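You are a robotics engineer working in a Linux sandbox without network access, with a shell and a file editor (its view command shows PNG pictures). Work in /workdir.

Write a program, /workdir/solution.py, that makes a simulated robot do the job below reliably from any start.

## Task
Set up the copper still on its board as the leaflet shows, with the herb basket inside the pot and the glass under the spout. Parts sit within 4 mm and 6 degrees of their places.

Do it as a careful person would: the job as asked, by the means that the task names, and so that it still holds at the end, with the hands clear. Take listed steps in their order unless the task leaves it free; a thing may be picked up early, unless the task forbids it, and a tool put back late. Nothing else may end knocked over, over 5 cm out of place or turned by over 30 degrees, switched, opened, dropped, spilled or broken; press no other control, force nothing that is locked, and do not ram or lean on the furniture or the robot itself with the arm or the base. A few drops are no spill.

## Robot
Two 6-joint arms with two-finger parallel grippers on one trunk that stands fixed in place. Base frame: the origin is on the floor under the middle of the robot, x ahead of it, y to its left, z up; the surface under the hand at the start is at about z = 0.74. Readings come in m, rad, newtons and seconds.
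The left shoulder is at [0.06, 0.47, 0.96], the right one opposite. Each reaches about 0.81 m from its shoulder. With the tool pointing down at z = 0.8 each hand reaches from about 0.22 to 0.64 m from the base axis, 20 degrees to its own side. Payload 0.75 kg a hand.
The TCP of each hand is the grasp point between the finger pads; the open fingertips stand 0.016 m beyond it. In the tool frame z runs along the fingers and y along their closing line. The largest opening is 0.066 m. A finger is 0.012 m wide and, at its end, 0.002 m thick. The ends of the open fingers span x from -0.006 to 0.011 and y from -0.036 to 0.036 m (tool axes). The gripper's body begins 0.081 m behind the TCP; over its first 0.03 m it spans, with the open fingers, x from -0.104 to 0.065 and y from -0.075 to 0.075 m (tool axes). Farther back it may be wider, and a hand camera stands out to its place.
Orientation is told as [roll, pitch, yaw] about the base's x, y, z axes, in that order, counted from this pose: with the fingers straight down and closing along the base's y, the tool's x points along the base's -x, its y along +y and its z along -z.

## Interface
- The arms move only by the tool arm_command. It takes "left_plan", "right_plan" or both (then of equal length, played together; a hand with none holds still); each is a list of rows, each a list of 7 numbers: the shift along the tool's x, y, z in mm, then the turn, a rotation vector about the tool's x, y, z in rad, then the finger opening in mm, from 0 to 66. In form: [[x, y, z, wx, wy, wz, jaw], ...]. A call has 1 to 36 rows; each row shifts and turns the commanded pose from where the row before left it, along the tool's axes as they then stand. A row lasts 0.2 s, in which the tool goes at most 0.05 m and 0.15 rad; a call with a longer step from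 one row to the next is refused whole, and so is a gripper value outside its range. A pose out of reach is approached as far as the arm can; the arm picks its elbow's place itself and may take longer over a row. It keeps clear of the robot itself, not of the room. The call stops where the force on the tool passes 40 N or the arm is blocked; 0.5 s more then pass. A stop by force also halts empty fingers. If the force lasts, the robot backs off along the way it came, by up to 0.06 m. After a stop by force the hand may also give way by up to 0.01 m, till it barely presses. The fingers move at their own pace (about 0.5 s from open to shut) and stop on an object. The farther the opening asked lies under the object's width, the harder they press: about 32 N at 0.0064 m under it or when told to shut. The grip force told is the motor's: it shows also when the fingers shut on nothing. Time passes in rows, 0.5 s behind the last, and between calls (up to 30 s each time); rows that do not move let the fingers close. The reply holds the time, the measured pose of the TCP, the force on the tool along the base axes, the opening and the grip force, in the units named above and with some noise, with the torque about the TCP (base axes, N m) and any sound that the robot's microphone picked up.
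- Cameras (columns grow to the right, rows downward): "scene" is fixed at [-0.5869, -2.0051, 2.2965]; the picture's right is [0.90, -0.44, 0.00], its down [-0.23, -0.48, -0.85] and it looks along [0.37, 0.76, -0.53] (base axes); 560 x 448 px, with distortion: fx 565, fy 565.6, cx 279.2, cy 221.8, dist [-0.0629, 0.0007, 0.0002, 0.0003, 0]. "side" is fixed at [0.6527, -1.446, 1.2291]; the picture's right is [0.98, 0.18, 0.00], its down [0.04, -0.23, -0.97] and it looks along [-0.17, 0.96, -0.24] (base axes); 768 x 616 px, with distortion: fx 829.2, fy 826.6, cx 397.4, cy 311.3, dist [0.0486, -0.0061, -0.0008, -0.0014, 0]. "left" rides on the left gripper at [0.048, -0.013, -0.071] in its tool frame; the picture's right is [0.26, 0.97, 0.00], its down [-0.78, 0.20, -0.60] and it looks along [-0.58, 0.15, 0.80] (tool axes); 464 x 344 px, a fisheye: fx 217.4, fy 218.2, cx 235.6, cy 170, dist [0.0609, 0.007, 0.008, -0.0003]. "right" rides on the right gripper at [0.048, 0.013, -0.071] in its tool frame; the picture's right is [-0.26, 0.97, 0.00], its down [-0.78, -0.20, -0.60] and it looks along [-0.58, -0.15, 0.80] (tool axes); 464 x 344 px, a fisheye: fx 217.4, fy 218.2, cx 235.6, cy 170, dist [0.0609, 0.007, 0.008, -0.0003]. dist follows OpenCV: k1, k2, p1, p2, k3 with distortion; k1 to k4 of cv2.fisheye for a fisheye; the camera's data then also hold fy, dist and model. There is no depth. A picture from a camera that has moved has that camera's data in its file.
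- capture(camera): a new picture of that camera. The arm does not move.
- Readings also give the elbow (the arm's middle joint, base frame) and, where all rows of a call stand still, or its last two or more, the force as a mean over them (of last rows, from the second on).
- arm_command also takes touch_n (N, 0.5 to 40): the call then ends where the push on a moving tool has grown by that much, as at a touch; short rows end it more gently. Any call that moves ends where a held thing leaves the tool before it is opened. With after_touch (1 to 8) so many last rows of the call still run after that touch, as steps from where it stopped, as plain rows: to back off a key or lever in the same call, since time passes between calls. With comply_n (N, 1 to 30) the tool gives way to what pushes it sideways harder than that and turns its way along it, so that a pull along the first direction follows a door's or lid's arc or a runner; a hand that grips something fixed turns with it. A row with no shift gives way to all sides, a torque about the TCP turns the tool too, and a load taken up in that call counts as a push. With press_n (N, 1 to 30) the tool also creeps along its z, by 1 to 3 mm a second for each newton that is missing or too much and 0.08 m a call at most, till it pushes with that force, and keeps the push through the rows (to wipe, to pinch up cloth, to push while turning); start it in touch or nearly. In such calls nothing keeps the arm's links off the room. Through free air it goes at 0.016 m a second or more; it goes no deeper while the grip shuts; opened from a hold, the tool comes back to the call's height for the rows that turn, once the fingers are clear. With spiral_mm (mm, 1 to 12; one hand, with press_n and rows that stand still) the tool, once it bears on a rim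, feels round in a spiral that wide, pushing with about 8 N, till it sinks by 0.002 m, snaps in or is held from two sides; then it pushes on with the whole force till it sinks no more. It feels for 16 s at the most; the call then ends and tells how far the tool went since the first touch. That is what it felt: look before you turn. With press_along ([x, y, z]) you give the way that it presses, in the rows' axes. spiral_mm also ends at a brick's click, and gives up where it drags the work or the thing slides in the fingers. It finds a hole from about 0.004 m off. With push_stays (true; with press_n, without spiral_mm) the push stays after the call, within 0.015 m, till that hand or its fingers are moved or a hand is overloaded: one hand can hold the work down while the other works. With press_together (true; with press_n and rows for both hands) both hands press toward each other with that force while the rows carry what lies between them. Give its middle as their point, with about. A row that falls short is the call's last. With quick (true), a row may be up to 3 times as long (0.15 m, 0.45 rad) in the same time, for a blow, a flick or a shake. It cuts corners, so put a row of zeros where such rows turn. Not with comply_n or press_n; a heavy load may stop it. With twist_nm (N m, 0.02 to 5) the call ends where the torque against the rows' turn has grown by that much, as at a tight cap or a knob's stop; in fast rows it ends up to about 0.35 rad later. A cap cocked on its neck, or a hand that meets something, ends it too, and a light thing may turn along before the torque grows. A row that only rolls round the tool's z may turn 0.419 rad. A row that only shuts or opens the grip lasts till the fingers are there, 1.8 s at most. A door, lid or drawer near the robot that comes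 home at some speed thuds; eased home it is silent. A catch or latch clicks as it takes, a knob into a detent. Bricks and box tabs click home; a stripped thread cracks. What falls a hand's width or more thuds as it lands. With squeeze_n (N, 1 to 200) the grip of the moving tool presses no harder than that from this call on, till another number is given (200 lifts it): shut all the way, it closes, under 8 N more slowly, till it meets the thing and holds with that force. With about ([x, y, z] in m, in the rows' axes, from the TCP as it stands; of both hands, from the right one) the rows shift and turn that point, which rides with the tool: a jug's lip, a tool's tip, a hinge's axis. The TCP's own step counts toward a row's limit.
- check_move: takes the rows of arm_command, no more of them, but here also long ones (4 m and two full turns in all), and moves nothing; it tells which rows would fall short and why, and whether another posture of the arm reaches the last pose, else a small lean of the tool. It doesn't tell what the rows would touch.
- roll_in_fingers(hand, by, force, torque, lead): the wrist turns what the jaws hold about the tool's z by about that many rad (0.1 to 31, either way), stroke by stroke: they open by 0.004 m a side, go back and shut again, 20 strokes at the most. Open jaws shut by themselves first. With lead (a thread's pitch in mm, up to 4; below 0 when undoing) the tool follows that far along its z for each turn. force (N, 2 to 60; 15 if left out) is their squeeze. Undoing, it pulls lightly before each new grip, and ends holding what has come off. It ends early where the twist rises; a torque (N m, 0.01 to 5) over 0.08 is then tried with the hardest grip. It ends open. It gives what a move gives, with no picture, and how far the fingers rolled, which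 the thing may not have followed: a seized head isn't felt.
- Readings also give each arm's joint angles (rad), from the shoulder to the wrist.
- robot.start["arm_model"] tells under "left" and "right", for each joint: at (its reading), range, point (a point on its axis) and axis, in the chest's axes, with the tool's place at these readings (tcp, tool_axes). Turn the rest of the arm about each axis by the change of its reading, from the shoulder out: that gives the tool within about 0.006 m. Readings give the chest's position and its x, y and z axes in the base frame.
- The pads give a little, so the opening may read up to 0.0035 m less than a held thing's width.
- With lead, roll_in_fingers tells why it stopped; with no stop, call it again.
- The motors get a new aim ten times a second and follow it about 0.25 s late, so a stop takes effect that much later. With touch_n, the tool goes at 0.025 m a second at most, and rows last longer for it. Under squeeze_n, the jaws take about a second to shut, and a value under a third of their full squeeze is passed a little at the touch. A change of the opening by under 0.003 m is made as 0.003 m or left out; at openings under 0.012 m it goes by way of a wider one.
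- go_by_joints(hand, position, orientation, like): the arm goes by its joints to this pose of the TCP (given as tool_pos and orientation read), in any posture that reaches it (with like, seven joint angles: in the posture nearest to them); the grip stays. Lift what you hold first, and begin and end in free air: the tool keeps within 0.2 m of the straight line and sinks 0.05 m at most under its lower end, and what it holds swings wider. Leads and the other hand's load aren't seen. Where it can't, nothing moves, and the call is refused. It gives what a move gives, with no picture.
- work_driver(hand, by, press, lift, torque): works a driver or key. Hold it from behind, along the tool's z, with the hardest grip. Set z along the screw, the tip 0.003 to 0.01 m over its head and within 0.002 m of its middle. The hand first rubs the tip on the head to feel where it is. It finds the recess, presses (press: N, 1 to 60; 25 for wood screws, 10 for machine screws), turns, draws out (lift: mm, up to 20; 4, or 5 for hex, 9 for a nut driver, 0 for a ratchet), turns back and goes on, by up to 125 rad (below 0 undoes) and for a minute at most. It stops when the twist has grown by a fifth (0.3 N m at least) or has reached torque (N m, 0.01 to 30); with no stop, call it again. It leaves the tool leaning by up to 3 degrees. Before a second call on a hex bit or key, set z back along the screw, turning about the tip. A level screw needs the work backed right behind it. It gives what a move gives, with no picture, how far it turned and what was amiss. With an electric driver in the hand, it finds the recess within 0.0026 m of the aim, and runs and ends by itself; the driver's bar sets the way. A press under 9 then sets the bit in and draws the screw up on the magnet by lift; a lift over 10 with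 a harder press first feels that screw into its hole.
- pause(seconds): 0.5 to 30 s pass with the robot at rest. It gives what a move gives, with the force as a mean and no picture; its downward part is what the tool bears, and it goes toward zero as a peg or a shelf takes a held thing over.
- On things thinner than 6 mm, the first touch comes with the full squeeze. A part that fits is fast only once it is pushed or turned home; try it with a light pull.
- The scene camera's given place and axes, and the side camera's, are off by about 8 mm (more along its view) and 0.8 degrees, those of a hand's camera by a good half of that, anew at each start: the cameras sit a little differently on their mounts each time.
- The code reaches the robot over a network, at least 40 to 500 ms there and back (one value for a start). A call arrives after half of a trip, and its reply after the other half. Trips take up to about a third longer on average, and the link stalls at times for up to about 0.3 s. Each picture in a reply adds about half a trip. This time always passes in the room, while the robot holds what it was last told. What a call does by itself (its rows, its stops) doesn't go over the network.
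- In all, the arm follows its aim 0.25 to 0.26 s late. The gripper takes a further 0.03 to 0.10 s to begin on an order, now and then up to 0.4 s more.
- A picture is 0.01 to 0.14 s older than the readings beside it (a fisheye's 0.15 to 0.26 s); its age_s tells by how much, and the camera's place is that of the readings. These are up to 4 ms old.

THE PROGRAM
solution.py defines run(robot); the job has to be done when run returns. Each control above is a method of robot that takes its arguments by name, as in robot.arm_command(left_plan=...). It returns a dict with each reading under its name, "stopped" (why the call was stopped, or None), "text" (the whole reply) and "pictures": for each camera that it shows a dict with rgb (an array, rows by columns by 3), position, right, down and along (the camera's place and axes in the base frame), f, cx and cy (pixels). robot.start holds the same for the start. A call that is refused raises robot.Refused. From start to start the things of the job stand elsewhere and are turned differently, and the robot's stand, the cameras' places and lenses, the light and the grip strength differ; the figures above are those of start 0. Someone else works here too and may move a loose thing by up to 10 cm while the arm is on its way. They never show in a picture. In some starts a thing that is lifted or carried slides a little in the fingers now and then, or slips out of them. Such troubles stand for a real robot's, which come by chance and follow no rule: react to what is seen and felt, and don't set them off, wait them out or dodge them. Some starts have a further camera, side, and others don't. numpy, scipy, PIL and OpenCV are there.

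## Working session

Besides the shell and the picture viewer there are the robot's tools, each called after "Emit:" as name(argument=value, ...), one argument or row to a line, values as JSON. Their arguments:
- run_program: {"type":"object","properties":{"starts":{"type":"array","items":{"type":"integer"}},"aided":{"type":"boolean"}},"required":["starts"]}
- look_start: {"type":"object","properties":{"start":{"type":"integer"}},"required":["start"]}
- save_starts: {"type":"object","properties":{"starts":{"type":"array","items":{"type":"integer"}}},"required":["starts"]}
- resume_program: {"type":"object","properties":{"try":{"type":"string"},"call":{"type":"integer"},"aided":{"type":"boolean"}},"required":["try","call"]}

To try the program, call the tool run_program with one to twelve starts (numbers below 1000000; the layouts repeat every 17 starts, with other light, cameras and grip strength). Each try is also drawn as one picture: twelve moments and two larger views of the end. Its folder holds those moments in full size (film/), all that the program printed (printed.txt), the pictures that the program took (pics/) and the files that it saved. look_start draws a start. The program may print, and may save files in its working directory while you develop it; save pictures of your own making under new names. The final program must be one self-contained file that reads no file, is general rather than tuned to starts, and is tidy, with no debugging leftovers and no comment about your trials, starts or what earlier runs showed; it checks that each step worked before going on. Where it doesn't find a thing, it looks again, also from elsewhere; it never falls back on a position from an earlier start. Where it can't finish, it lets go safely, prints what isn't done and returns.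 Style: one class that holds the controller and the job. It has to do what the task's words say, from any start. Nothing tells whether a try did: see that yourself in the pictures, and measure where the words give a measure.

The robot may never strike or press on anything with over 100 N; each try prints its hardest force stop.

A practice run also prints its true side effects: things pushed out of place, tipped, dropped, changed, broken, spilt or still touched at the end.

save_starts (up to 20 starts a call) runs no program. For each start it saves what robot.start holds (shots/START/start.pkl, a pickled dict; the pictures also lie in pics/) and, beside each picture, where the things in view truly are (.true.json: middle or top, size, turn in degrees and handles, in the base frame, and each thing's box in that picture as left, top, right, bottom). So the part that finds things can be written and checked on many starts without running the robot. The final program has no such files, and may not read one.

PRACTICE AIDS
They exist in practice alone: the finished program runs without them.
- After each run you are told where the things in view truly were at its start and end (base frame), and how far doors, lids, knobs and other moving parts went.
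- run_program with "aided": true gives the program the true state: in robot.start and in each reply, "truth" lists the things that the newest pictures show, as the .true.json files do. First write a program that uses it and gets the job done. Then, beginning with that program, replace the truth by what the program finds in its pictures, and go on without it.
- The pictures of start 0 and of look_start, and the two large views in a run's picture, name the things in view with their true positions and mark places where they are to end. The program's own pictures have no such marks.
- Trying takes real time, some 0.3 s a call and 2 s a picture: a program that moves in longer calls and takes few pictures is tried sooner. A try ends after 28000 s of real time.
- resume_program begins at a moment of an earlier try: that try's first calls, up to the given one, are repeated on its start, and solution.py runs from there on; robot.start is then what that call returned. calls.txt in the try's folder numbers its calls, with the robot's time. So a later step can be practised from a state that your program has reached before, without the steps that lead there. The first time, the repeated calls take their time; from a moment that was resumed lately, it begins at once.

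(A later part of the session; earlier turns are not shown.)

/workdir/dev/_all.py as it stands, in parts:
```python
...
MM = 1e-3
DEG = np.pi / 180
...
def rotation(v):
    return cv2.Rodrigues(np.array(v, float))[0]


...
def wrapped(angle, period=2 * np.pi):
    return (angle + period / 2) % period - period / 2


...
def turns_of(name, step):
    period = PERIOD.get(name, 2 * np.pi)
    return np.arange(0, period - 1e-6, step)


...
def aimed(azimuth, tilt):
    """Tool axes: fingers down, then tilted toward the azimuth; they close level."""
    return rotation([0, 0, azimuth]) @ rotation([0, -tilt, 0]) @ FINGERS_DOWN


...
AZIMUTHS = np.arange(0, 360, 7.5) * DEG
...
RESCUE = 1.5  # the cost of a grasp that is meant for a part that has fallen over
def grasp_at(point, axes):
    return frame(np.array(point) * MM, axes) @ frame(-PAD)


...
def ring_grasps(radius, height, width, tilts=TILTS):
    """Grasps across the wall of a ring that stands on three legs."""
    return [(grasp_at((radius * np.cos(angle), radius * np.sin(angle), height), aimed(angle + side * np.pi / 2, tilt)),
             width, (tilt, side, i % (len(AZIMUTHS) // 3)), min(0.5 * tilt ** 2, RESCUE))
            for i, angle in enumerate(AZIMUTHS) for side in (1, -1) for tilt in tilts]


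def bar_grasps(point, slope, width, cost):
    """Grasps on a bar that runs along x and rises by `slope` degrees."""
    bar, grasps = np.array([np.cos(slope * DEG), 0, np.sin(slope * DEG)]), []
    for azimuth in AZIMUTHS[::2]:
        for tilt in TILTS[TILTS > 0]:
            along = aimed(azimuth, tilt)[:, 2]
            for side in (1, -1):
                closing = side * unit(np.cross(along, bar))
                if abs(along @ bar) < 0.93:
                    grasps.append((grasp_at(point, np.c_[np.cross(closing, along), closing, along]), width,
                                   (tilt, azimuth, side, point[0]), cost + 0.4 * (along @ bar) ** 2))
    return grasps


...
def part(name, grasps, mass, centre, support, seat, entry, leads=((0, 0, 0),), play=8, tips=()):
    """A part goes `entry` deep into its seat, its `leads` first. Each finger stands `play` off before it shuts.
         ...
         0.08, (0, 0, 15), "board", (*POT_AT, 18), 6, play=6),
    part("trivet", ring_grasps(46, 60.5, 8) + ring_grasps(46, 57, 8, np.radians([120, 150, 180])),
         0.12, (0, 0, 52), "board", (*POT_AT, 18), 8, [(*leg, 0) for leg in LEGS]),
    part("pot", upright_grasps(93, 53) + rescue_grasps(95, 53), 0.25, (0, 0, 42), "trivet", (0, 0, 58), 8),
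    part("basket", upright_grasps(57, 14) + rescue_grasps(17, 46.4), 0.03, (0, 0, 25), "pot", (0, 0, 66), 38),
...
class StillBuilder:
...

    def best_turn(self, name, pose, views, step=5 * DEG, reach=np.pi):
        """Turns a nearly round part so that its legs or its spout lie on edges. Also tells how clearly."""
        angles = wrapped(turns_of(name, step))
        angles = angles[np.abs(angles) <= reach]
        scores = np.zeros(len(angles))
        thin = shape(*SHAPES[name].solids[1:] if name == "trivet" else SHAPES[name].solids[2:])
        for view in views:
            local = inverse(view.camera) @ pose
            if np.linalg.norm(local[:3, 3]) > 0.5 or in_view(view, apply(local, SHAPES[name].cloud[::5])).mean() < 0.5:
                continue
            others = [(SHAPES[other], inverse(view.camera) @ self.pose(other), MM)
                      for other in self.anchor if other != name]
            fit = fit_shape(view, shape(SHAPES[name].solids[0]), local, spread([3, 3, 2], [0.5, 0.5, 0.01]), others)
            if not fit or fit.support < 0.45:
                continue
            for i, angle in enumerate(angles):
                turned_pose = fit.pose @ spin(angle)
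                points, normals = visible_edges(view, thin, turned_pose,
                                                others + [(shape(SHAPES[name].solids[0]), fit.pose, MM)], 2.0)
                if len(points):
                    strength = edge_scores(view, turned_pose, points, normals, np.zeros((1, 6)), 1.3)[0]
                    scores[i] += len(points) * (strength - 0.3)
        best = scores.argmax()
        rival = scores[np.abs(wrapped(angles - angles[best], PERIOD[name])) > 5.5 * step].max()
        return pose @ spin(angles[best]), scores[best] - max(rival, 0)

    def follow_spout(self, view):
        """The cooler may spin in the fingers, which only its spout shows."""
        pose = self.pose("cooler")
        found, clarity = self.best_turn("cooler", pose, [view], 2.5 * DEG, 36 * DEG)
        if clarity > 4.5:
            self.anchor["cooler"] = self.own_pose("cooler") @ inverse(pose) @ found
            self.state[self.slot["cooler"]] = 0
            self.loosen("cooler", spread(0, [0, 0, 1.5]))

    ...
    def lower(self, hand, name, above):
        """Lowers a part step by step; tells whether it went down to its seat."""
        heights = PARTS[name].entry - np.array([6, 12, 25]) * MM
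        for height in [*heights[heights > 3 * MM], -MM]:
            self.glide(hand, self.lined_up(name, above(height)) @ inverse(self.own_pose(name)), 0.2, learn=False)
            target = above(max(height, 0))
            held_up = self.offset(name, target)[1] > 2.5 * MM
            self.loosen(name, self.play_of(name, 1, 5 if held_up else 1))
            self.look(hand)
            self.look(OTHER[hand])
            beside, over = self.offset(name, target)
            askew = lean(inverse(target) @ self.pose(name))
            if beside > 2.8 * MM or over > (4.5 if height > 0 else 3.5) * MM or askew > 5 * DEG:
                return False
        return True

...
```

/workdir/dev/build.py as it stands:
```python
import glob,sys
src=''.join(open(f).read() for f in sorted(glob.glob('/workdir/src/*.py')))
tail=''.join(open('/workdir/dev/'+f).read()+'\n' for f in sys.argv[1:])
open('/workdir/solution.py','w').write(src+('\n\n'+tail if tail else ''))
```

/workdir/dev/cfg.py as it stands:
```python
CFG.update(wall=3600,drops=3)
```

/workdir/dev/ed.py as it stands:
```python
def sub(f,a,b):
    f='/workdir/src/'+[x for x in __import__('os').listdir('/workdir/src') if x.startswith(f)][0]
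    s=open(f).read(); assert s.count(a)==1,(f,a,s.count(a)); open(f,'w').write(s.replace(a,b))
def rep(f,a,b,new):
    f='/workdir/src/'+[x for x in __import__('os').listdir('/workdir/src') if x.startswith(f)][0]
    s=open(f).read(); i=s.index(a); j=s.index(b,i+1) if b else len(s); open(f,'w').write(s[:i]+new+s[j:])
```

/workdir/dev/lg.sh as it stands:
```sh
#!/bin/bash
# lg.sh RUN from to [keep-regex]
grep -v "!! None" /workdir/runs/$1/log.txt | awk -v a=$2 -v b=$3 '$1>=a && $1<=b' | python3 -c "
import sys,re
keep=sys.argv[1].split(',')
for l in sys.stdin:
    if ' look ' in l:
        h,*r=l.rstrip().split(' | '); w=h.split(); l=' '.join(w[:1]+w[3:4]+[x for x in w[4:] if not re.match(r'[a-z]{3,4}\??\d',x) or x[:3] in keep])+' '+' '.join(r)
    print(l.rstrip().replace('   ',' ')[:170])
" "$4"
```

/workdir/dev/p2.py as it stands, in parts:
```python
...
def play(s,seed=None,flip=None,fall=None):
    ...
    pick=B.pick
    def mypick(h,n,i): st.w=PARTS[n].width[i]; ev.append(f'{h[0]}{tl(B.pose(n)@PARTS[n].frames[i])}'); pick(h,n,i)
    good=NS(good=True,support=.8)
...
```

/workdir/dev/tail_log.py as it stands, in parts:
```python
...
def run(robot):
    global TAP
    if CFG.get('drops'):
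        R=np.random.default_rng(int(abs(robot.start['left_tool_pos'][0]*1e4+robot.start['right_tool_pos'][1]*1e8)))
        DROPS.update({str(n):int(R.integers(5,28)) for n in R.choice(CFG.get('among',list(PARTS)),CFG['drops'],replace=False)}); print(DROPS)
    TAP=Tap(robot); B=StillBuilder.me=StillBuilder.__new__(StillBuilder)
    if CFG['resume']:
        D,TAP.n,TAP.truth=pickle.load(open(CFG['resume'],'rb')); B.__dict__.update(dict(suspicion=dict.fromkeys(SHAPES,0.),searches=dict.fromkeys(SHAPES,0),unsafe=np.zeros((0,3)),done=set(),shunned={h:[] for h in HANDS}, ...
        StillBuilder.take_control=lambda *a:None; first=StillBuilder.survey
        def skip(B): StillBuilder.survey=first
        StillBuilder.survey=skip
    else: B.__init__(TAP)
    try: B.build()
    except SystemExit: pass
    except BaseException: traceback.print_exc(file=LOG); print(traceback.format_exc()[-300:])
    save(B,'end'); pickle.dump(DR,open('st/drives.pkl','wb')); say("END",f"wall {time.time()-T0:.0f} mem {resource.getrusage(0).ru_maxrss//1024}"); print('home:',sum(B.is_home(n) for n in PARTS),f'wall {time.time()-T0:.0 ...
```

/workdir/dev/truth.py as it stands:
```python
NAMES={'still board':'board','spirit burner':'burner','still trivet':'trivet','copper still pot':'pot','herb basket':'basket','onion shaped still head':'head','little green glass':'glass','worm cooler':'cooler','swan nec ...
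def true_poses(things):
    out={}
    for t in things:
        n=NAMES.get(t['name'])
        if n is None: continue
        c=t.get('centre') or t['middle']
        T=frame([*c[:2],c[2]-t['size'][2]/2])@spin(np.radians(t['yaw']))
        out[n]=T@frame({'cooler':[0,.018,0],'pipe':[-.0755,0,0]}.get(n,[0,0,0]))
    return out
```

```bash
cd /workdir/dev; cat > e7.py <<'EOF'
from ed import *
sub('6b','''    def best_turn(self, name, pose, views, step=5 * DEG, reach=np.pi):
        """Turns a nearly round part so that its legs or its spout lie on edges. Also tells how clearly."""
''','''    def best_turn(self, name, pose, views, step=5 * DEG, reach=np.pi, lead=0):
        """Turns a nearly round part so that its legs or its spout lie on edges. Also tells how clearly.

        The present turn is kept unless another beats it by `lead`.
        """
''')
sub('6b','''        best = scores.argmax()
        rival =''','''        best = (scores + lead * (angles == 0)).argmax()
        rival =''')
sub('6b','[view], 2.5 * DEG, 36 * DEG)','[view], 2.5 * DEG, 36 * DEG, lead=6)')
sub('6e','''            if beside > 2.8 * MM or over > (4.5 if height > 0 else 3.5) * MM or askew > 5 * DEG:
''','''            lag = 3.5 if height < 0 else 7.5 if height < 6 * MM else 4.5  # deep in its seat it may rub
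            if beside > 2.8 * MM or over > lag * MM or askew > 5 * DEG:
''')
sub('5','''def bar_grasps(''','''def rim_grasps(radius, height, width):
    """Grasps on the upper and lower face of a ring, from outside."""
    on_edge = [rotation([0, 0, side * np.pi / 2]) for side in (1, -1)]
    return [(grasp_at((radius * np.cos(angle), radius * np.sin(angle), height),
                      aimed(angle + np.pi + slant * DEG, np.pi / 2) @ roll), width, (slant, k, i % 8, "rim"), RESCUE)
            for i, angle in enumerate(AZIMUTHS[::2]) for slant in (-35, 0, 35) for k, roll in enumerate(on_edge)]


def bar_grasps(''')
sub('5','''    part("trivet", ring_grasps(46, 60.5, 8) + ring_grasps(46, 57, 8, np.radians([120, 150, 180])),
         0.12,''','''    part("trivet", ring_grasps(46, 60.5, 8) + ring_grasps(46, 57, 8, np.radians([120, 150, 180]))
         + rim_grasps(46, 60.2, 11.6),
         0.12,''')
EOF
python e7.py; export OMP_NUM_THREADS=1 OPENBLAS_NUM_THREADS=1; python -c "
from lib import *
print(wrapped(turns_of('cooler',2.5*DEG))[:2])"; python q2.py | head -16; cd ..; dev/lg.sh 024_start48 72 215 bur | grep -v "jaw\|drive\|watch" | sed 's/true//' | cut -c1-130 | awk 'NR<22 || /LOWER|FAIL|PICK|LET/ || NR%3==0'
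```

```text
[0.   0.04]
trivet [0.37 0.12 0.76] axis [-0.72  0.57  0.41]
left 1872 self-free 1096 reach 770 room 22
    1.6 part tilt 90 world 26 [0.36 0.17 0.82]
    1.6 part tilt 90 world 26 [0.36 0.17 0.82]
    1.6 part tilt 90 world 28 [0.35 0.15 0.83]
    1.6 part tilt 90 world 25 [0.36 0.16 0.82]
    1.6 part tilt 90 world 25 [0.33 0.12 0.82]
    1.6 part tilt 90 world 25 [0.36 0.16 0.82]
  r 0.1 part tilt 8 world 59 [0.3  0.12 0.78] -64.6
  r 0.1 part tilt 8 world 59 [0.3  0.12 0.78] -67.9
  r 0.1 part tilt 8 world 59 [0.3  0.12 0.77] -60.8
  r 0.1 part tilt 8 world 73 [0.31 0.11 0.8 ] -81.7
right 1872 self-free 1096 reach 12 room 2
    1.8 part tilt 90 world 38 [0.33 0.12 0.82]
    1.9 part tilt 90 world 34 [0.31 0.11 0.81]
  r 1.8 part tilt 90 world 38 [0.33 0.12 0.82] 30.0
72 r
72 t175 PICK left burner tilt 21 at (0.0 0.0 10.0) from (43.2 8.6 77.2) q (0.7 0.7 1.5 0.5 0.8 1.9)
75 l burn83 lean 140.5  z736 tilt 138 d(1.6 -17.3 35.9)
77 l burn77 lean 140.7  z736 tilt 138 d(1.6 -17.1 35.7)
79 l burn77 lean 140.7  z736 tilt 138 d(1.6 -17.0 35.7)
81 l burn81 lean 140.7  z736 tilt 138 d(1.6 -16.9 35.8)
84 l burn86 grip (-0.4 1.3 9.1) w46.7 lean 141.3  z756 tilt 138 d(0.8 -16.4 35.9)
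87 l burn89 grip (-0.6 1.5 9.4) w46.7 lean 44.6  z1005 tilt 43 d(-0.2 11.1 7.2)
87 t224 PICK right burner tilt 32 at (0.0 0.0 24.0) from (33.3 1.3 101.2) q (1.0 0.3 1.4 0.2 1.0 -1.2)
89 r burn?36 grip (-0.6 1.5 9.4) w46.7 lean 44.6  z1005 tilt 43 d(-0.6 12.4 9.0)
90 r burn?40 grip (-0.6 1.5 9.4) w46.7 lean 44.6  z1005 tilt 43 d(-0.6 12.4 9.0)
91 r burn?44 grip (-0.6 1.5 9.4) w46.7 lean 44.6  z1005 tilt 43 d(-0.6 12.4 9.0)
92 r burn?36 grip (-0.6 1.5 9.4) w46.7 lean 44.6  z1005 tilt 43 d(-0.7 12.4 9.0)
94 r burn68 grip (2.1 0.6 8.8) w46.7 lean 43.2  z1005 tilt 43 d(-1.6 9.7 7.6)
98 r burn76 grip (2.0 0.5 8.9) w46.7 lean 43.4  z1006 tilt 43 d(-1.7 9.6 7.4)
103 r burn77 grip (1.9 0.3 8.5) w46.7 lean 43.5  z1007 tilt 43 d(-1.7 8.7 7.1)
107 r burn76 grip (-1.0 -0.4 24.5) w46.7 lean 43.8  z1008 tilt 43 d(-2.1 9.2 8.1)
108 t262 INSERT right burner
110 r burn87 grip (-0.9 -0.4 24.6) w46.7 seat (1.6 -0.3 22.8) lean 0.7  z781 tilt 1 d(0.5 -4.9 -0.1)
112 l burn76 grip (-0.9 -0.4 24.5) w46.7 seat (1.8 -0.1 23.5) lean 0.5  z781 tilt 1 d(0.7 -4.7 0.6)
117 r burn87 grip (-0.8 -0.4 24.5) w46.7 seat (0.4 -0.3 13.2) lean 0.2  z771 tilt 0 d(0.4 -5.9 0.3)
126 l burn82 grip (-0.7 -0.4 24.3) w46.7 seat (0.8 0.6 9.1) lean 0.3  z767 tilt 1 d(-0.3 -5.0 0.3)
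132 t303 LOWER right burner
137 r burn87 grip (-0.8 -0.4 24.4) w46.7 seat (-1.2 0.4 11.1) lean 0.9  z769 tilt 1 d(0.8 -4.2 0.3)
145 l burn80 grip (-0.8 -0.4 24.2) w46.7 seat (-1.5 -1.1 7.1) lean 0.4  z765 tilt 0 d(-0.5 -4.7 0.3)
156 r burn83 grip (-0.7 -0.4 24.2) w46.7 seat (1.4 2.1 12.2) lean 0.9  z770 tilt 1 d(0.4 -4.5 0.3)
161 l burn83 grip (-0.7 -0.4 24.1) w46.7 seat (-0.2 -0.1 8.8) lean 1.2  z767 tilt 1 d(-0.1 -4.6 -0.0)
161 t336 LOWER right burner
164 l burn79 grip (-0.4 -0.2 24.4) w46.7 seat (-0.8 -0.5 4.3) lean 3.9  z763 tilt 4 d(-1.7 -5.0 -0.6)
172 r burn77 grip (-0.5 -0.3 24.7) w46.7 seat (-0.7 -1.3 9.8) lean 0.3  z768 tilt 0 d(-0.6 -4.9 0.0)
177 l burn72 grip (-0.4 -0.2 24.3) w46.7 seat (-0.3 -0.0 8.9) lean 0.5  z767 tilt 1 d(-0.2 -4.6 0.2)
177 t355 LOWER right burner
180 l burn70 grip (0.1 0.0 25.3) w46.7 seat (-0.8 0.5 3.4) lean 5.5  z763 tilt 6 d(-1.7 -5.1 -1.4)
182 t359 FAIL in insert Failure('the burner does not go into its seat')
182 t359 FAIL in advance Failure('the burner does not go into its seat')
188 r burn75 grip (0.1 0.0 25.9) w46.7 seat (-0.9 -0.0 23.0) lean 0.2  z782 tilt 0 d(0.2 -4.6 -0.8)
198 l burn87 grip (0.1 -0.1 25.1) w46.7 seat (1.8 0.7 16.4) lean 0.4  z775 tilt 1 d(1.0 -4.8 -0.4)
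209 r burn80 grip (0.1 -0.0 25.2) w46.7 seat (0.7 -0.6 8.9) lean 0.6  z768 tilt 1 d(-0.1 -4.1 -0.8)
```

```bash
cd /workdir/dev; export OMP_NUM_THREADS=1 OPENBLAS_NUM_THREADS=1; sed -i 's/^LEANS=.*/LEANS=dict(burner=[138],trivet=[66],pot=[112],basket=[135],head=[117],glass=[94,180],cooler=[90],pipe=[90,-90],thermometer=[64,90,180])/' p2.py; cd ..; (timeout 560 python dev/p2.py trivet basket > dev/p2a.txt 2>&1 &); timeout 560 python dev/p2.py burner pipe > dev/p2b.txt 2>&1; sleep 5; cat dev/p2a.txt dev/p2b.txt
```

```text
0 42 66 at (44,15) 3s tri l47
2 44 66 at (43,46) 2s tri l44
4 46 66 at (63,13) 20s tri l29 r38
6 48 66 at (38,13) 2s tri l33
8 50 66 at (41,21) 2s tri l24
10 52 66 at (37,21) 3s tri l58
12 54 66 at (60,31) 3s tri l44
14 56 66 at (47,16) 2s tri l28
16 58 66 at (43,33) 2s tri l28
0 42 135 at (70,34) 58s bas l39 !left arm finds no free wx4 r52
2 44 135 at (57,37) 21s bas l52
4 46 135 at (68,8) 14s bas l45 r45
6 48 135 at (36,3) 9s bas l0 r48
8 50 135 at (62,16) 15s bas l33 r38
10 52 135 at (43,25) 12s bas l28 r30
12 54 135 at (46,32) 25s bas l52 !left arm finds no free w r45
14 56 135 at (56,20) 14s bas l47 r38
16 58 135 at (30,13) 9s bas l19 r45
0 42 138 at (47,10) 44s bur l48 r38
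2 44 138 at (33,5) 28s bur r48 l30
4 46 138 at (61,12) 20s bur l35 r53
6 48 138 at (61,26) 22s bur l50 r22
8 50 138 at (45,14) 12s bur l3 r52
10 52 138 at (34,9) 17s bur l11 r45
12 54 138 at (39,26) 36s bur l48 r30
14 56 138 at (46,8) 24s bur l48 r15
16 58 138 at (57,14) 10s bur l15 r59
0 28 -90 at (57,-6) 44s pip r15 l82
2 30 90 at (66,-22) 40s pip r47 l74
4 32 -90 at (64,-4) 62s pip r17 l30 r45
6 34 90 at (60,-31) 39s pip r15 l90
8 36 90 at (43,-9) 2s pip r0
10 38 90 at (47,-12) 1s pip r15
12 40 -90 at (53,-42) 4s pip r0
14 42 90 at (51,-19) 46s pip r30 l58
16 44 -90 at (56,-38) 8s pip r8
```

```bash
cd /workdir; export OMP_NUM_THREADS=1 OPENBLAS_NUM_THREADS=1; sed -i "s/ev.append(f'{h\[0\]}{tl(B.pose(n)@PARTS\[n\].frames\[i\])}')/ev.append(f'{h[0]}{tl(B.pose(n)@PARTS[n].frames[i])}'+'R'*int(PARTS[n].cost[i]>=RESCUE))/" dev/p2.py; grep -c "'R'" dev/p2.py; (timeout 570 python dev/p2.py 0 1 2 3 4 5 6 7 > dev/p2a.txt 2>&1 &); timeout 570 python dev/p2.py 8 9 10 11 12 13 14 15 16 > dev/p2b.txt 2>&1; sleep 8; cat dev/p2a.txt dev/p2b.txt
```

```text
1
0 None  39s bur l53 | tri l45 | pot l75 L25 | bas l68 | hea l68 | gla r8 | coo r15 | pip r45 | the r60 |
1 None  32s bur l30 | tri l30 | pot l38 | bas l38 | hea l45 | gla r38 | coo r45 | pip r38 | the r30 |
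2 None  67s bur l30 | tri l30 | pot l38 | bas l38 | hea l45 | gla r45 | coo r82 L25 | pip r90 | the l60 |
3 None  66s bur l15 r15 | tri l0 r45 | pot r75 T9.9 | bas r68 | hea r30 | gla r15 | coo r0 | pip r23 | the r53 |
4 None  111s bur l60 | tri l0 r38 | pot l15 r45 | bas l75 | hea l82 L25 | gla l38 | coo r30 | pip r23 l90 | the r60 |
8 None  60s bur l52 | tri l38 | pot l75 | bas l52 | hea l53 | gla r15 | coo r15 | pip r75 | the r52 |
9 None  41s bur l60 | tri l45 | pot l82 L25 | bas l68 | hea l75 | gla r15 | coo r30 | pip r90 | the l68 |
10 None  65s bur l38 | tri l38 | pot l75 | bas l45 | hea l60 | gla l30 L13 | coo r45 | pip r52 | the r68 |
11 None  37s bur l23 | tri l15 | pot l30 | bas l38 | hea l38 | gla r15 | coo r38 | pip r30 | the r38 |
12 None  33s bur l30 | tri l23 | pot l38 | bas l38 | hea l45 | gla r15 | coo r15 | pip r68 | the r60 |
13 None  32s bur l15 | tri l8 | pot l23 | bas l52 | hea l30 | gla r8 | coo r15 | pip r45 | the r60 |
14 None  35s bur r30 | tri l38 | pot l75 L25 | bas l45 | hea l82 T9.6 | gla r45 | coo r0 | pip r30 | the r45 |
15 None  30s bur l23 | tri l15 | pot l23 | bas l38 | hea r60 T9.5 | gla r15 | coo r15 | pip r45 | the r60 |
16 None  33s bur l30 | tri l23 | pot l30 | bas l38 | hea l45 | gla r15 | coo r23 | pip r75 | the r60 |
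```

```bash
cd /workdir; tail -4 dev/p2a.txt; sed -i 's/R.integers(5,28)/R.integers(5,18)/' dev/tail_log.py; echo "CFG.update(wall=3600,drops=3,among=['pipe','cooler','pot','trivet','basket','head'])" > dev/cfg.py; python dev/build.py tail_log.py; awk 'length>120' src/*.py; cp -r src src_025
```

```text
4 None  111s bur l60 | tri l0 r38 | pot l15 r45 | bas l75 | hea l82 L25 | gla l38 | coo r30 | pip r23 l90 | the r60 |
5 None  90s bur l60 | tri l45 | pot l82 | bas l68 | hea l82 | gla l38 | coo r45 | pip r15 l82 | the r8 l90 |
6 None  36s bur l60 | tri l38 | pot l75 L25 | bas r38 | hea l52 | gla r38 | coo r15 | pip r38 | the r52 |
7 None  61s bur l15 | tri l8 | pot l23 | bas l23 | hea l45 | gla r68 L24 | coo r0 l75 | pip r82 | the r68 |
```

Emit:
run_program(
  starts=[75,55,56,57,59,60,61,62],
  aided=true,
)

```text
start 75: the program ran to its end; ended at 1363 s after 683 calls; force stops 0; side effects: none; picture: runs/025_start75/film.png
truly, at the start (base frame, m): still board middle [0.551, 0.07, 0.798], turned 2.0 degrees; spirit burner middle [0.44, 0.241, 0.761], turned -7.0 degrees; still trivet middle [0.32, 0.136, 0.773], turned 6.0 degrees; copper still pot middle [0.594, 0.274, 0.792], turned 83.0 degrees; herb basket middle [0.471, 0.346, 0.772], turned -176.0 degrees; onion shaped still head middle [0.732, 0.405, 0.791], turned -30.0 degrees; little green glass middle [0.508, -0.265, 0.767], turned -163.0 degrees; worm cooler middle [0.342, -0.315, 0.788], turned 35.0 degrees; swan neck pipe middle [0.598, -0.172, 0.82], turned -98.0 degrees; dial thermometer middle [0.51, -0.387, 0.761], turned -133.0 degrees; thermometer holder middle [0.465, -0.185, 0.753], turned -90.0 degrees; pipe rest middle [0.597, -0.177, 0.791], turned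 -98.0 degrees
truly, at the end (base frame, m): still board middle [0.551, 0.07, 0.798], turned 2.0 degrees; spirit burner middle [0.473, 0.085, 0.779], turned -54.0 degrees; still trivet middle [0.472, 0.085, 0.791], turned 2.0 degrees; copper still pot middle [0.471, 0.084, 0.868], turned 59.0 degrees; herb basket middle [0.473, 0.084, 0.914], turned -154.0 degrees; onion shaped still head middle [0.472, 0.084, 0.959], turned -20.0 degrees; little green glass middle [0.634, 0.018, 0.785], turned 160.0 degrees; worm cooler middle [0.632, 0.073, 0.888], turned 1.0 degrees; swan neck pipe middle [0.547, 0.087, 0.988], turned 2.0 degrees; dial thermometer middle [0.471, 0.083, 1.057], turned -157.0 degrees
{'basket': 8, 'pot': 17, 'cooler': 13}
Trouble with the pot: the left arm was stopped: test drop
Trouble with the pot: the pot is not where it was
Trouble with the basket: the left arm was stopped: test drop
Trouble with the cooler: the right arm was stopped: test drop
The still is set up.
home: 9 wall 1502

start 55: the program ran to its end; ended at 1646 s after 792 calls; force stops 0; side effects: none; picture: runs/025_start55/film.png
truly, at the start (base frame, m): still board middle [0.506, -0.005, 0.798], turned 164.0 degrees; spirit burner middle [0.582, 0.182, 0.761], turned 67.0 degrees; still trivet middle [0.539, 0.523, 0.773], turned 113.0 degrees; copper still pot middle [0.418, 0.26, 0.792], turned 13.0 degrees; herb basket middle [0.691, 0.379, 0.772], turned 70.0 degrees; onion shaped still head middle [0.584, 0.295, 0.791], turned -76.0 degrees; little green glass middle [0.29, -0.106, 0.767], turned -141.0 degrees; worm cooler middle [0.466, -0.344, 0.788], turned -91.0 degrees; swan neck pipe middle [0.621, -0.288, 0.82], turned -89.0 degrees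; dial thermometer middle [0.499, -0.251, 0.761], turned 179.0 degrees; thermometer holder middle [0.465, -0.185, 0.753], turned -90.0 degrees
truly, at the end (base frame, m): still board middle [0.506, -0.004, 0.798], turned 164.0 degrees; spirit burner middle [0.576, -0.042, 0.779], turned -23.0 degrees; still trivet middle [0.577, -0.043, 0.791], turned 164.0 degrees; copper still pot middle [0.578, -0.043, 0.868], turned 5.0 degrees; herb basket middle [0.578, -0.043, 0.914], turned 35.0 degrees; onion shaped still head middle [0.577, -0.042, 0.959], turned -42.0 degrees; little green glass middle [0.442, 0.071, 0.785], turned -115.0 degrees; worm cooler middle [0.427, 0.017, 0.888], turned 164.0 degrees; swan neck pipe middle [0.504, -0.022, 0.988], turned 165.0 degrees; dial thermometer middle [0.578, -0.041, 1.057], turned 19.0 degrees
{'pipe': 12, 'head': 11, 'trivet': 16}
Trouble with the trivet: the left arm was stopped: test drop
Trouble with the trivet: the pot seems to have moved
Trouble with the trivet: the left arm finds no free way
Trouble with the trivet: the left arm finds no free way
Trouble with the trivet: the left arm finds no free way
Trouble with the pot: the left arm was stopped: stopped in row 14 (left hand): the held thing left the tool; the commanded pose is now the measured one
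Trouble with the head: the left arm was stopped: test drop
Trouble with the pipe: the right arm was stopped: test drop
Trouble with the pipe: the thermometer seems to have moved
The still is set up.
home: 9 wall 1835

start 56: the program ran to its end; ended at 644 s after 339 calls; force stops 13, the hardest at 40 N; side effects: none; picture: runs/025_start56/film.png
truly, at the start (base frame, m): still board middle [0.546, 0.04, 0.798], turned 176.0 degrees; spirit burner middle [0.332, 0.143, 0.761], turned -32.0 degrees; still trivet middle [0.307, 0.375, 0.773], turned 33.0 degrees; copper still pot middle [0.545, 0.291, 0.792], turned -71.0 degrees; herb basket middle [0.699, 0.274, 0.772], turned -147.0 degrees; onion shaped still head middle [0.647, 0.506, 0.791], turned 121.0 degrees; little green glass middle [0.349, -0.112, 0.767], turned -49.0 degrees; worm cooler middle [0.402, -0.396, 0.788], turned -2.0 degrees; swan neck pipe middle [0.595, -0.296, 0.82], turned -66.0 degrees; dial thermometer middle [0.482, -0.321, 0.761], turned 4.0 degrees; thermometer holder middle [0.465, -0.185, 0.753], turned -90.0 degrees; pipe rest middle [0.597, -0.299, 0.791], turned -66.0 degrees
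truly, at the end (base frame, m): still board middle [0.546, 0.04, 0.798], turned 176.0 degrees; spirit burner middle [0.624, 0.015, 0.779], turned 44.0 degrees; still trivet middle [0.595, 0.205, 0.773], turned -168.0 degrees; copper still pot middle [0.54, 0.299, 0.792], turned -75.0 degrees; herb basket middle [0.699, 0.274, 0.772], turned -147.0 degrees; onion shaped still head middle [0.647, 0.506, 0.791], turned 121.0 degrees; little green glass middle [0.349, -0.112, 0.767], turned -49.0 degrees; worm cooler middle [0.402, -0.396, 0.788], turned -2.0 degrees; swan neck pipe middle [0.595, -0.296, 0.82], turned -66.0 degrees; dial thermometer middle [0.482, -0.321, 0.761], turned 4.0 degrees; leaflet middle [0.85, -0.032, 0.873], turned -84.0 degrees; thermometer holder middle [0.465, -0.185, 0.753], turned -90.0 degrees; pipe rest middle [0.597, -0.299, 0.791], turned -66.0 degrees
{'pipe': 17, 'basket': 5, 'head': 11}
Trouble with the burner: the burner is not where it was
Trouble with the trivet: the left arm was stopped: stopped in row 4 (left hand): the force on the tool passed its limit at 40 N (the readings are from after the stop); the commanded pose is now the measured one
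Trouble with the trivet: the left arm finds no free way
Trouble with the trivet: the left arm finds no free way
Trouble with the trivet: the left arm finds no free way
Trouble with the trivet: the left arm finds no free way
Trouble with the trivet: the left arm finds no free way
Trouble with the trivet: the left arm finds no free way
Trouble with the trivet: the left arm finds no free way
Trouble with the trivet: the left arm finds no free way
Trouble with the trivet: the left arm finds no free way
Trouble with the trivet: the left arm finds no free way
Trouble with the trivet: the left arm finds no free way
Trouble with the trivet: the left arm finds no free way
Trouble with the trivet: the left arm finds no free way
Trouble with the trivet: the left arm finds no free way
Trouble with the trivet: the left arm finds no free way
Trouble with the trivet: the left arm finds no free way
Trouble with the trivet: the left arm finds no free way
Trouble with the trivet: the left arm finds no free way
Trouble with the trivet: the left arm finds no free way
Trouble with the trivet: the left arm finds no free way
Trouble with the trivet: the left arm finds no free way
Trouble with the trivet: the left arm finds no free way
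Trouble with the trivet: the left arm finds no free way
Trouble with the trivet: the left arm finds no free way
Trouble with the trivet: the left arm finds no free way
Giving up: the trivet cannot be brought to its place
Not in place: trivet, pot, basket, head, glass, cooler, pipe, thermometer
home: 1 wall 795

start 57: the program ran to its end; ended at 1871 s after 696 calls; force stops 0; side effects: none; picture: runs/025_start57/film.png
truly, at the start (base frame, m): still board middle [0.487, -0.122, 0.798], turned -86.0 degrees; spirit burner middle [0.561, 0.362, 0.761], turned 150.0 degrees; still trivet middle [0.354, 0.275, 0.773], turned 8.0 degrees; copper still pot middle [0.533, 0.155, 0.792], turned -4.0 degrees; herb basket middle [0.313, 0.073, 0.772], turned 103.0 degrees; onion shaped still head middle [0.698, 0.218, 0.791], turned 40.0 degrees; little green glass middle [0.415, 0.097, 0.767], turned 156.0 degrees; worm cooler middle [0.468, -0.506, 0.788], turned 167.0 degrees; swan neck pipe middle [0.607, -0.425, 0.82], turned -97.0 degrees; dial thermometer middle [0.385, -0.354, 0.761], turned 55.0 degrees; thermometer holder middle [0.465, -0.335, 0.753], turned -90.0 degrees
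truly, at the end (base frame, m): still board middle [0.487, -0.122, 0.798], turned -86.0 degrees; spirit burner middle [0.499, -0.042, 0.779], turned 95.0 degrees; still trivet middle [0.5, -0.042, 0.791], turned -86.0 degrees; copper still pot middle [0.5, -0.043, 0.868], turned -110.0 degrees; herb basket middle [0.5, -0.043, 0.914], turned 58.0 degrees; onion shaped still head middle [0.763, 0.344, 0.772], turned -72.0 degrees; little green glass middle [0.412, 0.058, 0.76], turned 162.0 degrees; worm cooler middle [0.468, -0.506, 0.788], turned 167.0 degrees; swan neck pipe middle [0.607, -0.425, 0.82], turned -97.0 degrees; dial thermometer middle [0.385, -0.354, 0.761], turned 55.0 degrees; thermometer holder middle [0.465, -0.335, 0.753], turned -90.0 degrees
{'head': 16, 'trivet': 7, 'pot': 15}
Trouble with the trivet: the left arm was stopped: test drop
Trouble with the pot: the left arm was stopped: test drop
Trouble with the pot: the glass seems to have moved
Trouble with the head: the left arm was stopped: test drop
Trouble with the head: no hand can bring the head to its place
Trouble with the head: no hand can bring the head to its place
Trouble with the head: no hand can bring the head to its place
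Trouble with the head: no hand can bring the head to its place
Trouble with the head: no hand can bring the head to its place
Trouble with the head: no hand can bring the head to its place
Trouble with the head: no hand can bring the head to its place
Trouble with the head: no hand can bring the head to its place
Trouble with the head: no hand can bring the head to its place
Trouble with the head: no hand can bring the head to its place
Trouble with the head: no hand can bring the head to its place
Trouble with the head: no hand can bring the head to its place
Trouble with the head: no hand can bring the head to its place
Trouble with the head: no hand can bring the head to its place
Trouble with the head: no hand can bring the head to its place
Trouble with the head: no hand can bring the head to its place
Trouble with the head: no hand can bring the head to its place
Trouble with the head: no hand can bring the head to its place
Trouble with the head: no hand can bring the head to its place
Trouble with the head: no hand can bring the head to its place
Trouble with the head: no hand can bring the head to its place
Trouble with the head: no hand can bring the head to its place
Giving up: the head cannot be brought to its place
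Not in place: head, glass, cooler, pipe, thermometer
home: 4 wall 1812

start 59: the program ran to its end; ended at 1449 s after 627 calls; force stops 0; side effects: hs stand was pushed out of place; picture: runs/025_start59/film.png
truly, at the start (base frame, m): still board middle [0.442, -0.005, 0.798], turned 177.0 degrees; spirit burner middle [0.393, 0.255, 0.761], turned -26.0 degrees; still trivet middle [0.318, 0.365, 0.773], turned -165.0 degrees; copper still pot middle [0.579, 0.311, 0.792], turned -1.0 degrees; herb basket middle [0.636, 0.195, 0.772], turned -70.0 degrees; onion shaped still head middle [0.61, 0.492, 0.791], turned 93.0 degrees; little green glass middle [0.318, -0.146, 0.767], turned -106.0 degrees; worm cooler middle [0.43, -0.37, 0.788], turned -110.0 degrees; swan neck pipe middle [0.587, -0.234, 0.82], turned -74.0 degrees; dial thermometer middle [0.387, -0.218, 0.761], turned 173.0 degrees; thermometer holder middle [0.465, -0.185, 0.753], turned -90.0 degrees; pipe rest middle [0.589, -0.239, 0.791], turned -74.0 degrees
truly, at the end (base frame, m): still board middle [0.442, -0.005, 0.798], turned 177.0 degrees; spirit burner middle [0.519, -0.028, 0.779], turned -161.0 degrees; still trivet middle [0.518, -0.028, 0.791], turned -63.0 degrees; copper still pot middle [0.517, -0.029, 0.868], turned -53.0 degrees; herb basket middle [0.518, -0.029, 0.914], turned -144.0 degrees; onion shaped still head middle [0.518, -0.029, 0.959], turned 78.0 degrees; little green glass middle [0.363, 0.055, 0.785], turned -106.0 degrees; worm cooler middle [0.36, 0.0, 0.888], turned 177.0 degrees; swan neck pipe middle [0.443, -0.024, 0.988], turned 176.0 degrees; dial thermometer middle [0.519, -0.028, 1.057], turned 45.0 degrees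; thermometer holder middle [0.46, -0.245, 0.753], turned -118.0 degrees
{'basket': 7, 'pot': 10, 'pipe': 15}
Trouble with the pot: the left arm was stopped: test drop
Trouble with the pot: the basket seems to have moved
Trouble with the basket: the left arm was stopped: test drop
Trouble with the pipe: the right arm was stopped: test drop
Trouble with the pipe: the holder seems to have moved
Trouble with the pipe: the thermometer seems to have moved
Trouble with the pipe: the right arm was stopped: stopped in row 5 (right hand): the held thing left the tool; the commanded pose is now the measured one
Trouble with the pipe: the holder seems to have moved
The still is set up.
home: 9 wall 1525

start 60: the program ran to its end; ended at 2606 s after 835 calls; force stops 0; side effects: none; picture: runs/025_start60/film.png
truly, at the start (base frame, m): still board middle [0.559, -0.046, 0.798], turned -113.0 degrees; spirit burner middle [0.368, -0.056, 0.761], turned 48.0 degrees; still trivet middle [0.316, 0.365, 0.773], turned 20.0 degrees; copper still pot middle [0.337, 0.214, 0.792], turned 77.0 degrees; herb basket middle [0.458, 0.394, 0.772], turned -63.0 degrees; onion shaped still head middle [0.576, 0.33, 0.791], turned -19.0 degrees; little green glass middle [0.36, -0.338, 0.767], turned -22.0 degrees; worm cooler middle [0.467, -0.491, 0.788], turned 11.0 degrees; swan neck pipe middle [0.6, -0.36, 0.82], turned -81.0 degrees; dial thermometer middle [0.32, -0.134, 0.761], turned -92.0 degrees; thermometer holder middle [0.465, -0.285, 0.753], turned -90.0 degrees
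truly, at the end (base frame, m): still board middle [0.56, -0.046, 0.798], turned -113.0 degrees; spirit burner middle [0.607, 0.018, 0.779], turned 111.0 degrees; still trivet middle [0.607, 0.018, 0.791], turned -112.0 degrees; copper still pot middle [0.607, 0.018, 0.868], turned 152.0 degrees; herb basket middle [0.607, 0.018, 0.914], turned 110.0 degrees; onion shaped still head middle [0.608, 0.018, 0.959], turned -52.0 degrees; little green glass middle [0.476, -0.1, 0.785], turned 131.0 degrees; worm cooler middle [0.529, -0.122, 0.888], turned -112.0 degrees; swan neck pipe middle [0.818, -0.658, 0.753], turned -66.0 degrees; dial thermometer middle [0.32, -0.134, 0.761], turned -92.0 degrees; thermometer holder middle [0.465, -0.285, 0.753], turned -90.0 degrees
{'head': 7, 'pipe': 6, 'trivet': 13}
Trouble with the trivet: the left arm was stopped: test drop
Trouble with the trivet: the head seems to have moved
Trouble with the pot: the left arm finds no free way
Trouble with the head: the left arm was stopped: test drop
Trouble with the pipe: the right arm was stopped: test drop
Trouble with the pipe: no hand can bring the pipe to its place
Trouble with the pipe: no hand can bring the pipe to its place
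Trouble with the pipe: no hand can bring the pipe to its place
Trouble with the pipe: no hand can bring the pipe to its place
Trouble with the pipe: no hand can bring the pipe to its place
Trouble with the pipe: no hand can bring the pipe to its place
Trouble with the pipe: no hand can bring the pipe to its place
Trouble with the pipe: no hand can bring the pipe to its place
Trouble with the pipe: no hand can bring the pipe to its place
Trouble with the pipe: no hand can bring the pipe to its place
Trouble with the pipe: no hand can bring the pipe to its place
Trouble with the pipe: no hand can bring the pipe to its place
Trouble with the pipe: no hand can bring the pipe to its place
Trouble with the pipe: no hand can bring the pipe to its place
Trouble with the pipe: no hand can bring the pipe to its place
Trouble with the pipe: no hand can bring the pipe to its place
Trouble with the pipe: no hand can bring the pipe to its place
Trouble with the pipe: no hand can bring the pipe to its place
Trouble with the pipe: no hand can bring the pipe to its place
Trouble with the pipe: no hand can bring the pipe to its place
Trouble with the pipe: no hand can bring the pipe to its place
Trouble with the pipe: no hand can bring the pipe to its place
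Giving up: the pipe cannot be brought to its place
Not in place: pipe, thermometer
home: 7 wall 2472

start 61: the program ran to its end; ended at 1442 s after 727 calls; force stops 0; side effects: none; picture: runs/025_start61/film.png
truly, at the start (base frame, m): still board middle [0.454, -0.006, 0.798], turned 85.0 degrees; spirit burner middle [0.295, 0.16, 0.761], turned 69.0 degrees; still trivet middle [0.337, 0.321, 0.773], turned 122.0 degrees; copper still pot middle [0.515, 0.322, 0.792], turned -156.0 degrees; herb basket middle [0.422, 0.47, 0.772], turned 51.0 degrees; onion shaped still head middle [0.661, 0.133, 0.791], turned -153.0 degrees; little green glass middle [0.301, -0.063, 0.767], turned -118.0 degrees; worm cooler middle [0.371, -0.381, 0.788], turned 88.0 degrees; swan neck pipe middle [0.561, -0.354, 0.82], turned -98.0 degrees; dial thermometer middle [0.63, -0.023, 0.761], turned 12.0 degrees; thermometer holder middle [0.465, -0.235, 0.753], turned -90.0 degrees
truly, at the end (base frame, m): still board middle [0.454, -0.006, 0.798], turned 85.0 degrees; spirit burner middle [0.429, -0.083, 0.779], turned 169.0 degrees; still trivet middle [0.429, -0.082, 0.791], turned -35.0 degrees; copper still pot middle [0.428, -0.081, 0.868], turned -157.0 degrees; herb basket middle [0.428, -0.08, 0.914], turned -117.0 degrees; onion shaped still head middle [0.427, -0.081, 0.959], turned 138.0 degrees; little green glass middle [0.516, 0.07, 0.785], turned -28.0 degrees; worm cooler middle [0.461, 0.077, 0.888], turned 86.0 degrees; swan neck pipe middle [0.435, -0.006, 0.988], turned 84.0 degrees; dial thermometer middle [0.428, -0.081, 1.057], turned -25.0 degrees; thermometer holder middle [0.465, -0.235, 0.753], turned -90.0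 degrees; pipe rest middle [0.56, -0.359, 0.791], turned -97.0 degrees
{'trivet': 17, 'pot': 16, 'cooler': 8}
Trouble with the trivet: the left arm was stopped: test drop
Trouble with the pot: the left arm was stopped: test drop
Trouble with the cooler: the right arm was stopped: test drop
The still is set up.
home: 9 wall 1634

start 62: the program ran to its end; ended at 590 s after 213 calls; force stops 0; side effects: hs trivet on the floor; picture: runs/025_start62/film.png
truly, at the start (base frame, m): still board middle [0.426, -0.076, 0.798], turned 2.0 degrees; spirit burner middle [0.36, 0.083, 0.761], turned 1.0 degrees; still trivet middle [0.325, 0.24, 0.773], turned -90.0 degrees; copper still pot middle [0.523, 0.109, 0.792], turned 95.0 degrees; herb basket middle [0.383, 0.411, 0.772], turned 58.0 degrees; onion shaped still head middle [0.611, 0.323, 0.791], turned 167.0 degrees; little green glass middle [0.661, -0.285, 0.767], turned -116.0 degrees; worm cooler middle [0.461, -0.456, 0.788], turned 88.0 degrees; swan neck pipe middle [0.58, -0.351, 0.82], turned -90.0 degrees; dial thermometer middle [0.653, -0.179, 0.761], turned -85.0 degrees
truly, at the end (base frame, m): still board middle [0.426, -0.076, 0.798], turned 2.0 degrees; spirit burner middle [0.348, -0.061, 0.779], turned -57.0 degrees; still trivet middle [0.547, 0.519, 0.033], turned 36.0 degrees; copper still pot middle [0.523, 0.109, 0.792], turned 95.0 degrees; herb basket middle [0.383, 0.411, 0.772], turned 58.0 degrees; onion shaped still head middle [0.611, 0.323, 0.791], turned 167.0 degrees; little green glass middle [0.661, -0.285, 0.767], turned -116.0 degrees; worm cooler middle [0.461, -0.456, 0.788], turned 88.0 degrees; swan neck pipe middle [0.58, -0.351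, 0.82], turned -90.0 degrees; dial thermometer middle [0.653, -0.179, 0.761], turned -85.0 degrees; thermometer holder middle [0.465, -0.285, 0.753], turned -90.0 degrees
{'basket': 5, 'trivet': 17, 'head': 17}
Trouble with the trivet: the left arm was stopped: test drop
Giving up: the trivet or its seat is nowhere to be seen
Not in place: trivet, pot, basket, head, glass, cooler, pipe, thermometer
home: 1 wall 623
```

```bash
cd /workdir; ls; ls dev; cat dev/cfg.py; cat dev/lg.sh; ls runs/025_start56 | head; wc -l src/*
```

```text
dev
pics
runs
shots
solution.py
src
src_016
src_018
src_022
src_025
start0
_all.py
a.png
b.png
ba.pkl
ba.py
ba2.pkl
ba2.py
build.py
c.png
c1.py
cfg.py
coarse.pkl
crop.py
d1.py
d2.py
e1.py
e2.py
e3.py
e4.py
e5.py
e6.py
e7.py
ed.py
f1.py
f2.py
f3.py
f4.py
fb.py
fm.py
fr.py
fr2.py
geom.py
h1.py
k1.py
k2.py
k3.py
k4.py
lg.sh
lib.py
m0.png
m1.png
m1.py
m2.png
m2.py
m_basket.png
m_board.png
m_burner.png
m_cooler.png
m_glass.png
m_head.png
m_pipe.png
m_pot.png
m_rest.png
m_thermometer.png
m_trivet.png
off.py
p1.py
p2.py
p2a.txt
p2b.txt
p3.py
p4.py
p5.py
p6.py
p7.py
par.json
q1.py
q2.py
q3.py
r1.py
r2.py
r3.py
s1.py
s2.py
shapes.py
sheet.py
solution_023.py
sum.py
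t1.py
t2.py
t3.py
t4.py
t5.py
t6.py
t7.py
t8.py
tail_log.py
tail_palm.py
tail_probe.py
tail_survey.py
tail_x.py
tour_005_start12.pkl
tour_005_start3.pkl
truth.py
us_005_start12_left.png
us_005_start12_right.png
us_005_start3_left.png
us_005_start3_right.png
v.py
x1.py
x2.py
x3.py
xbase.py
y1.py
y2.py
zo.py
zoom.py
CFG.update(wall=3600,drops=3,among=['pipe','cooler','pot','trivet','basket','head'])
#!/bin/bash
# lg.sh RUN from to [keep-regex]
grep -v "!! None" /workdir/runs/$1/log.txt | awk -v a=$2 -v b=$3 '$1>=a && $1<=b' | python3 -c "
import sys,re
keep=sys.argv[1].split(',')
for l in sys.stdin:
    if ' look ' in l:
        h,*r=l.rstrip().split(' | '); w=h.split(); l=' '.join(w[:1]+w[3:4]+[x for x in w[4:] if not re.match(r'[a-z]{3,4}\??\d',x) or x[:3] in keep])+' '+' '.join(r)
    print(l.rstrip().replace('   ',' ')[:170])
" "$4"
calls.txt
film
film.png
log.txt
pics
printed.txt
solution.py
st
v
   292 src/1_geometry.py
    88 src/2_parts.py
   159 src/3_arm.py
   269 src/4_vision.py
   189 src/5_grasps.py
   262 src/6a_belief.py
   208 src/6b_find.py
   193 src/6c_move.py
   210 src/6d_plan.py
   488 src/6e_job.py
  2358 total
```

```bash
cd /workdir; grep -n "" runs/025_start56/printed.txt | cut -c1-220 | head -150
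```

```text
1:{'pipe': 17, 'basket': 5, 'head': 11}
2:Trouble with the burner: the burner is not where it was
3:Trouble with the trivet: the left arm was stopped: stopped in row 4 (left hand): the force on the tool passed its limit at 40 N (the readings are from after the stop); the commanded pose is now the measured one
4:Trouble with the trivet: the left arm finds no free way
5:Trouble with the trivet: the left arm finds no free way
6:Trouble with the trivet: the left arm finds no free way
7:Trouble with the trivet: the left arm finds no free way
8:Trouble with the trivet: the left arm finds no free way
9:Trouble with the trivet: the left arm finds no free way
10:Trouble with the trivet: the left arm finds no free way
11:Trouble with the trivet: the left arm finds no free way
12:Trouble with the trivet: the left arm finds no free way
13:Trouble with the trivet: the left arm finds no free way
14:Trouble with the trivet: the left arm finds no free way
15:Trouble with the trivet: the left arm finds no free way
16:Trouble with the trivet: the left arm finds no free way
17:Trouble with the trivet: the left arm finds no free way
18:Trouble with the trivet: the left arm finds no free way
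19:Trouble with the trivet: the left arm finds no free way
20:Trouble with the trivet: the left arm finds no free way
21:Trouble with the trivet: the left arm finds no free way
22:Trouble with the trivet: the left arm finds no free way
23:Trouble with the trivet: the left arm finds no free way
24:Trouble with the trivet: the left arm finds no free way
25:Trouble with the trivet: the left arm finds no free way
26:Trouble with the trivet: the left arm finds no free way
27:Trouble with the trivet: the left arm finds no free way
28:Trouble with the trivet: the left arm finds no free way
29:Giving up: the trivet cannot be brought to its place
30:Not in place: trivet, pot, basket, head, glass, cooler, pipe, thermometer
31:home: 1 wall 795
```

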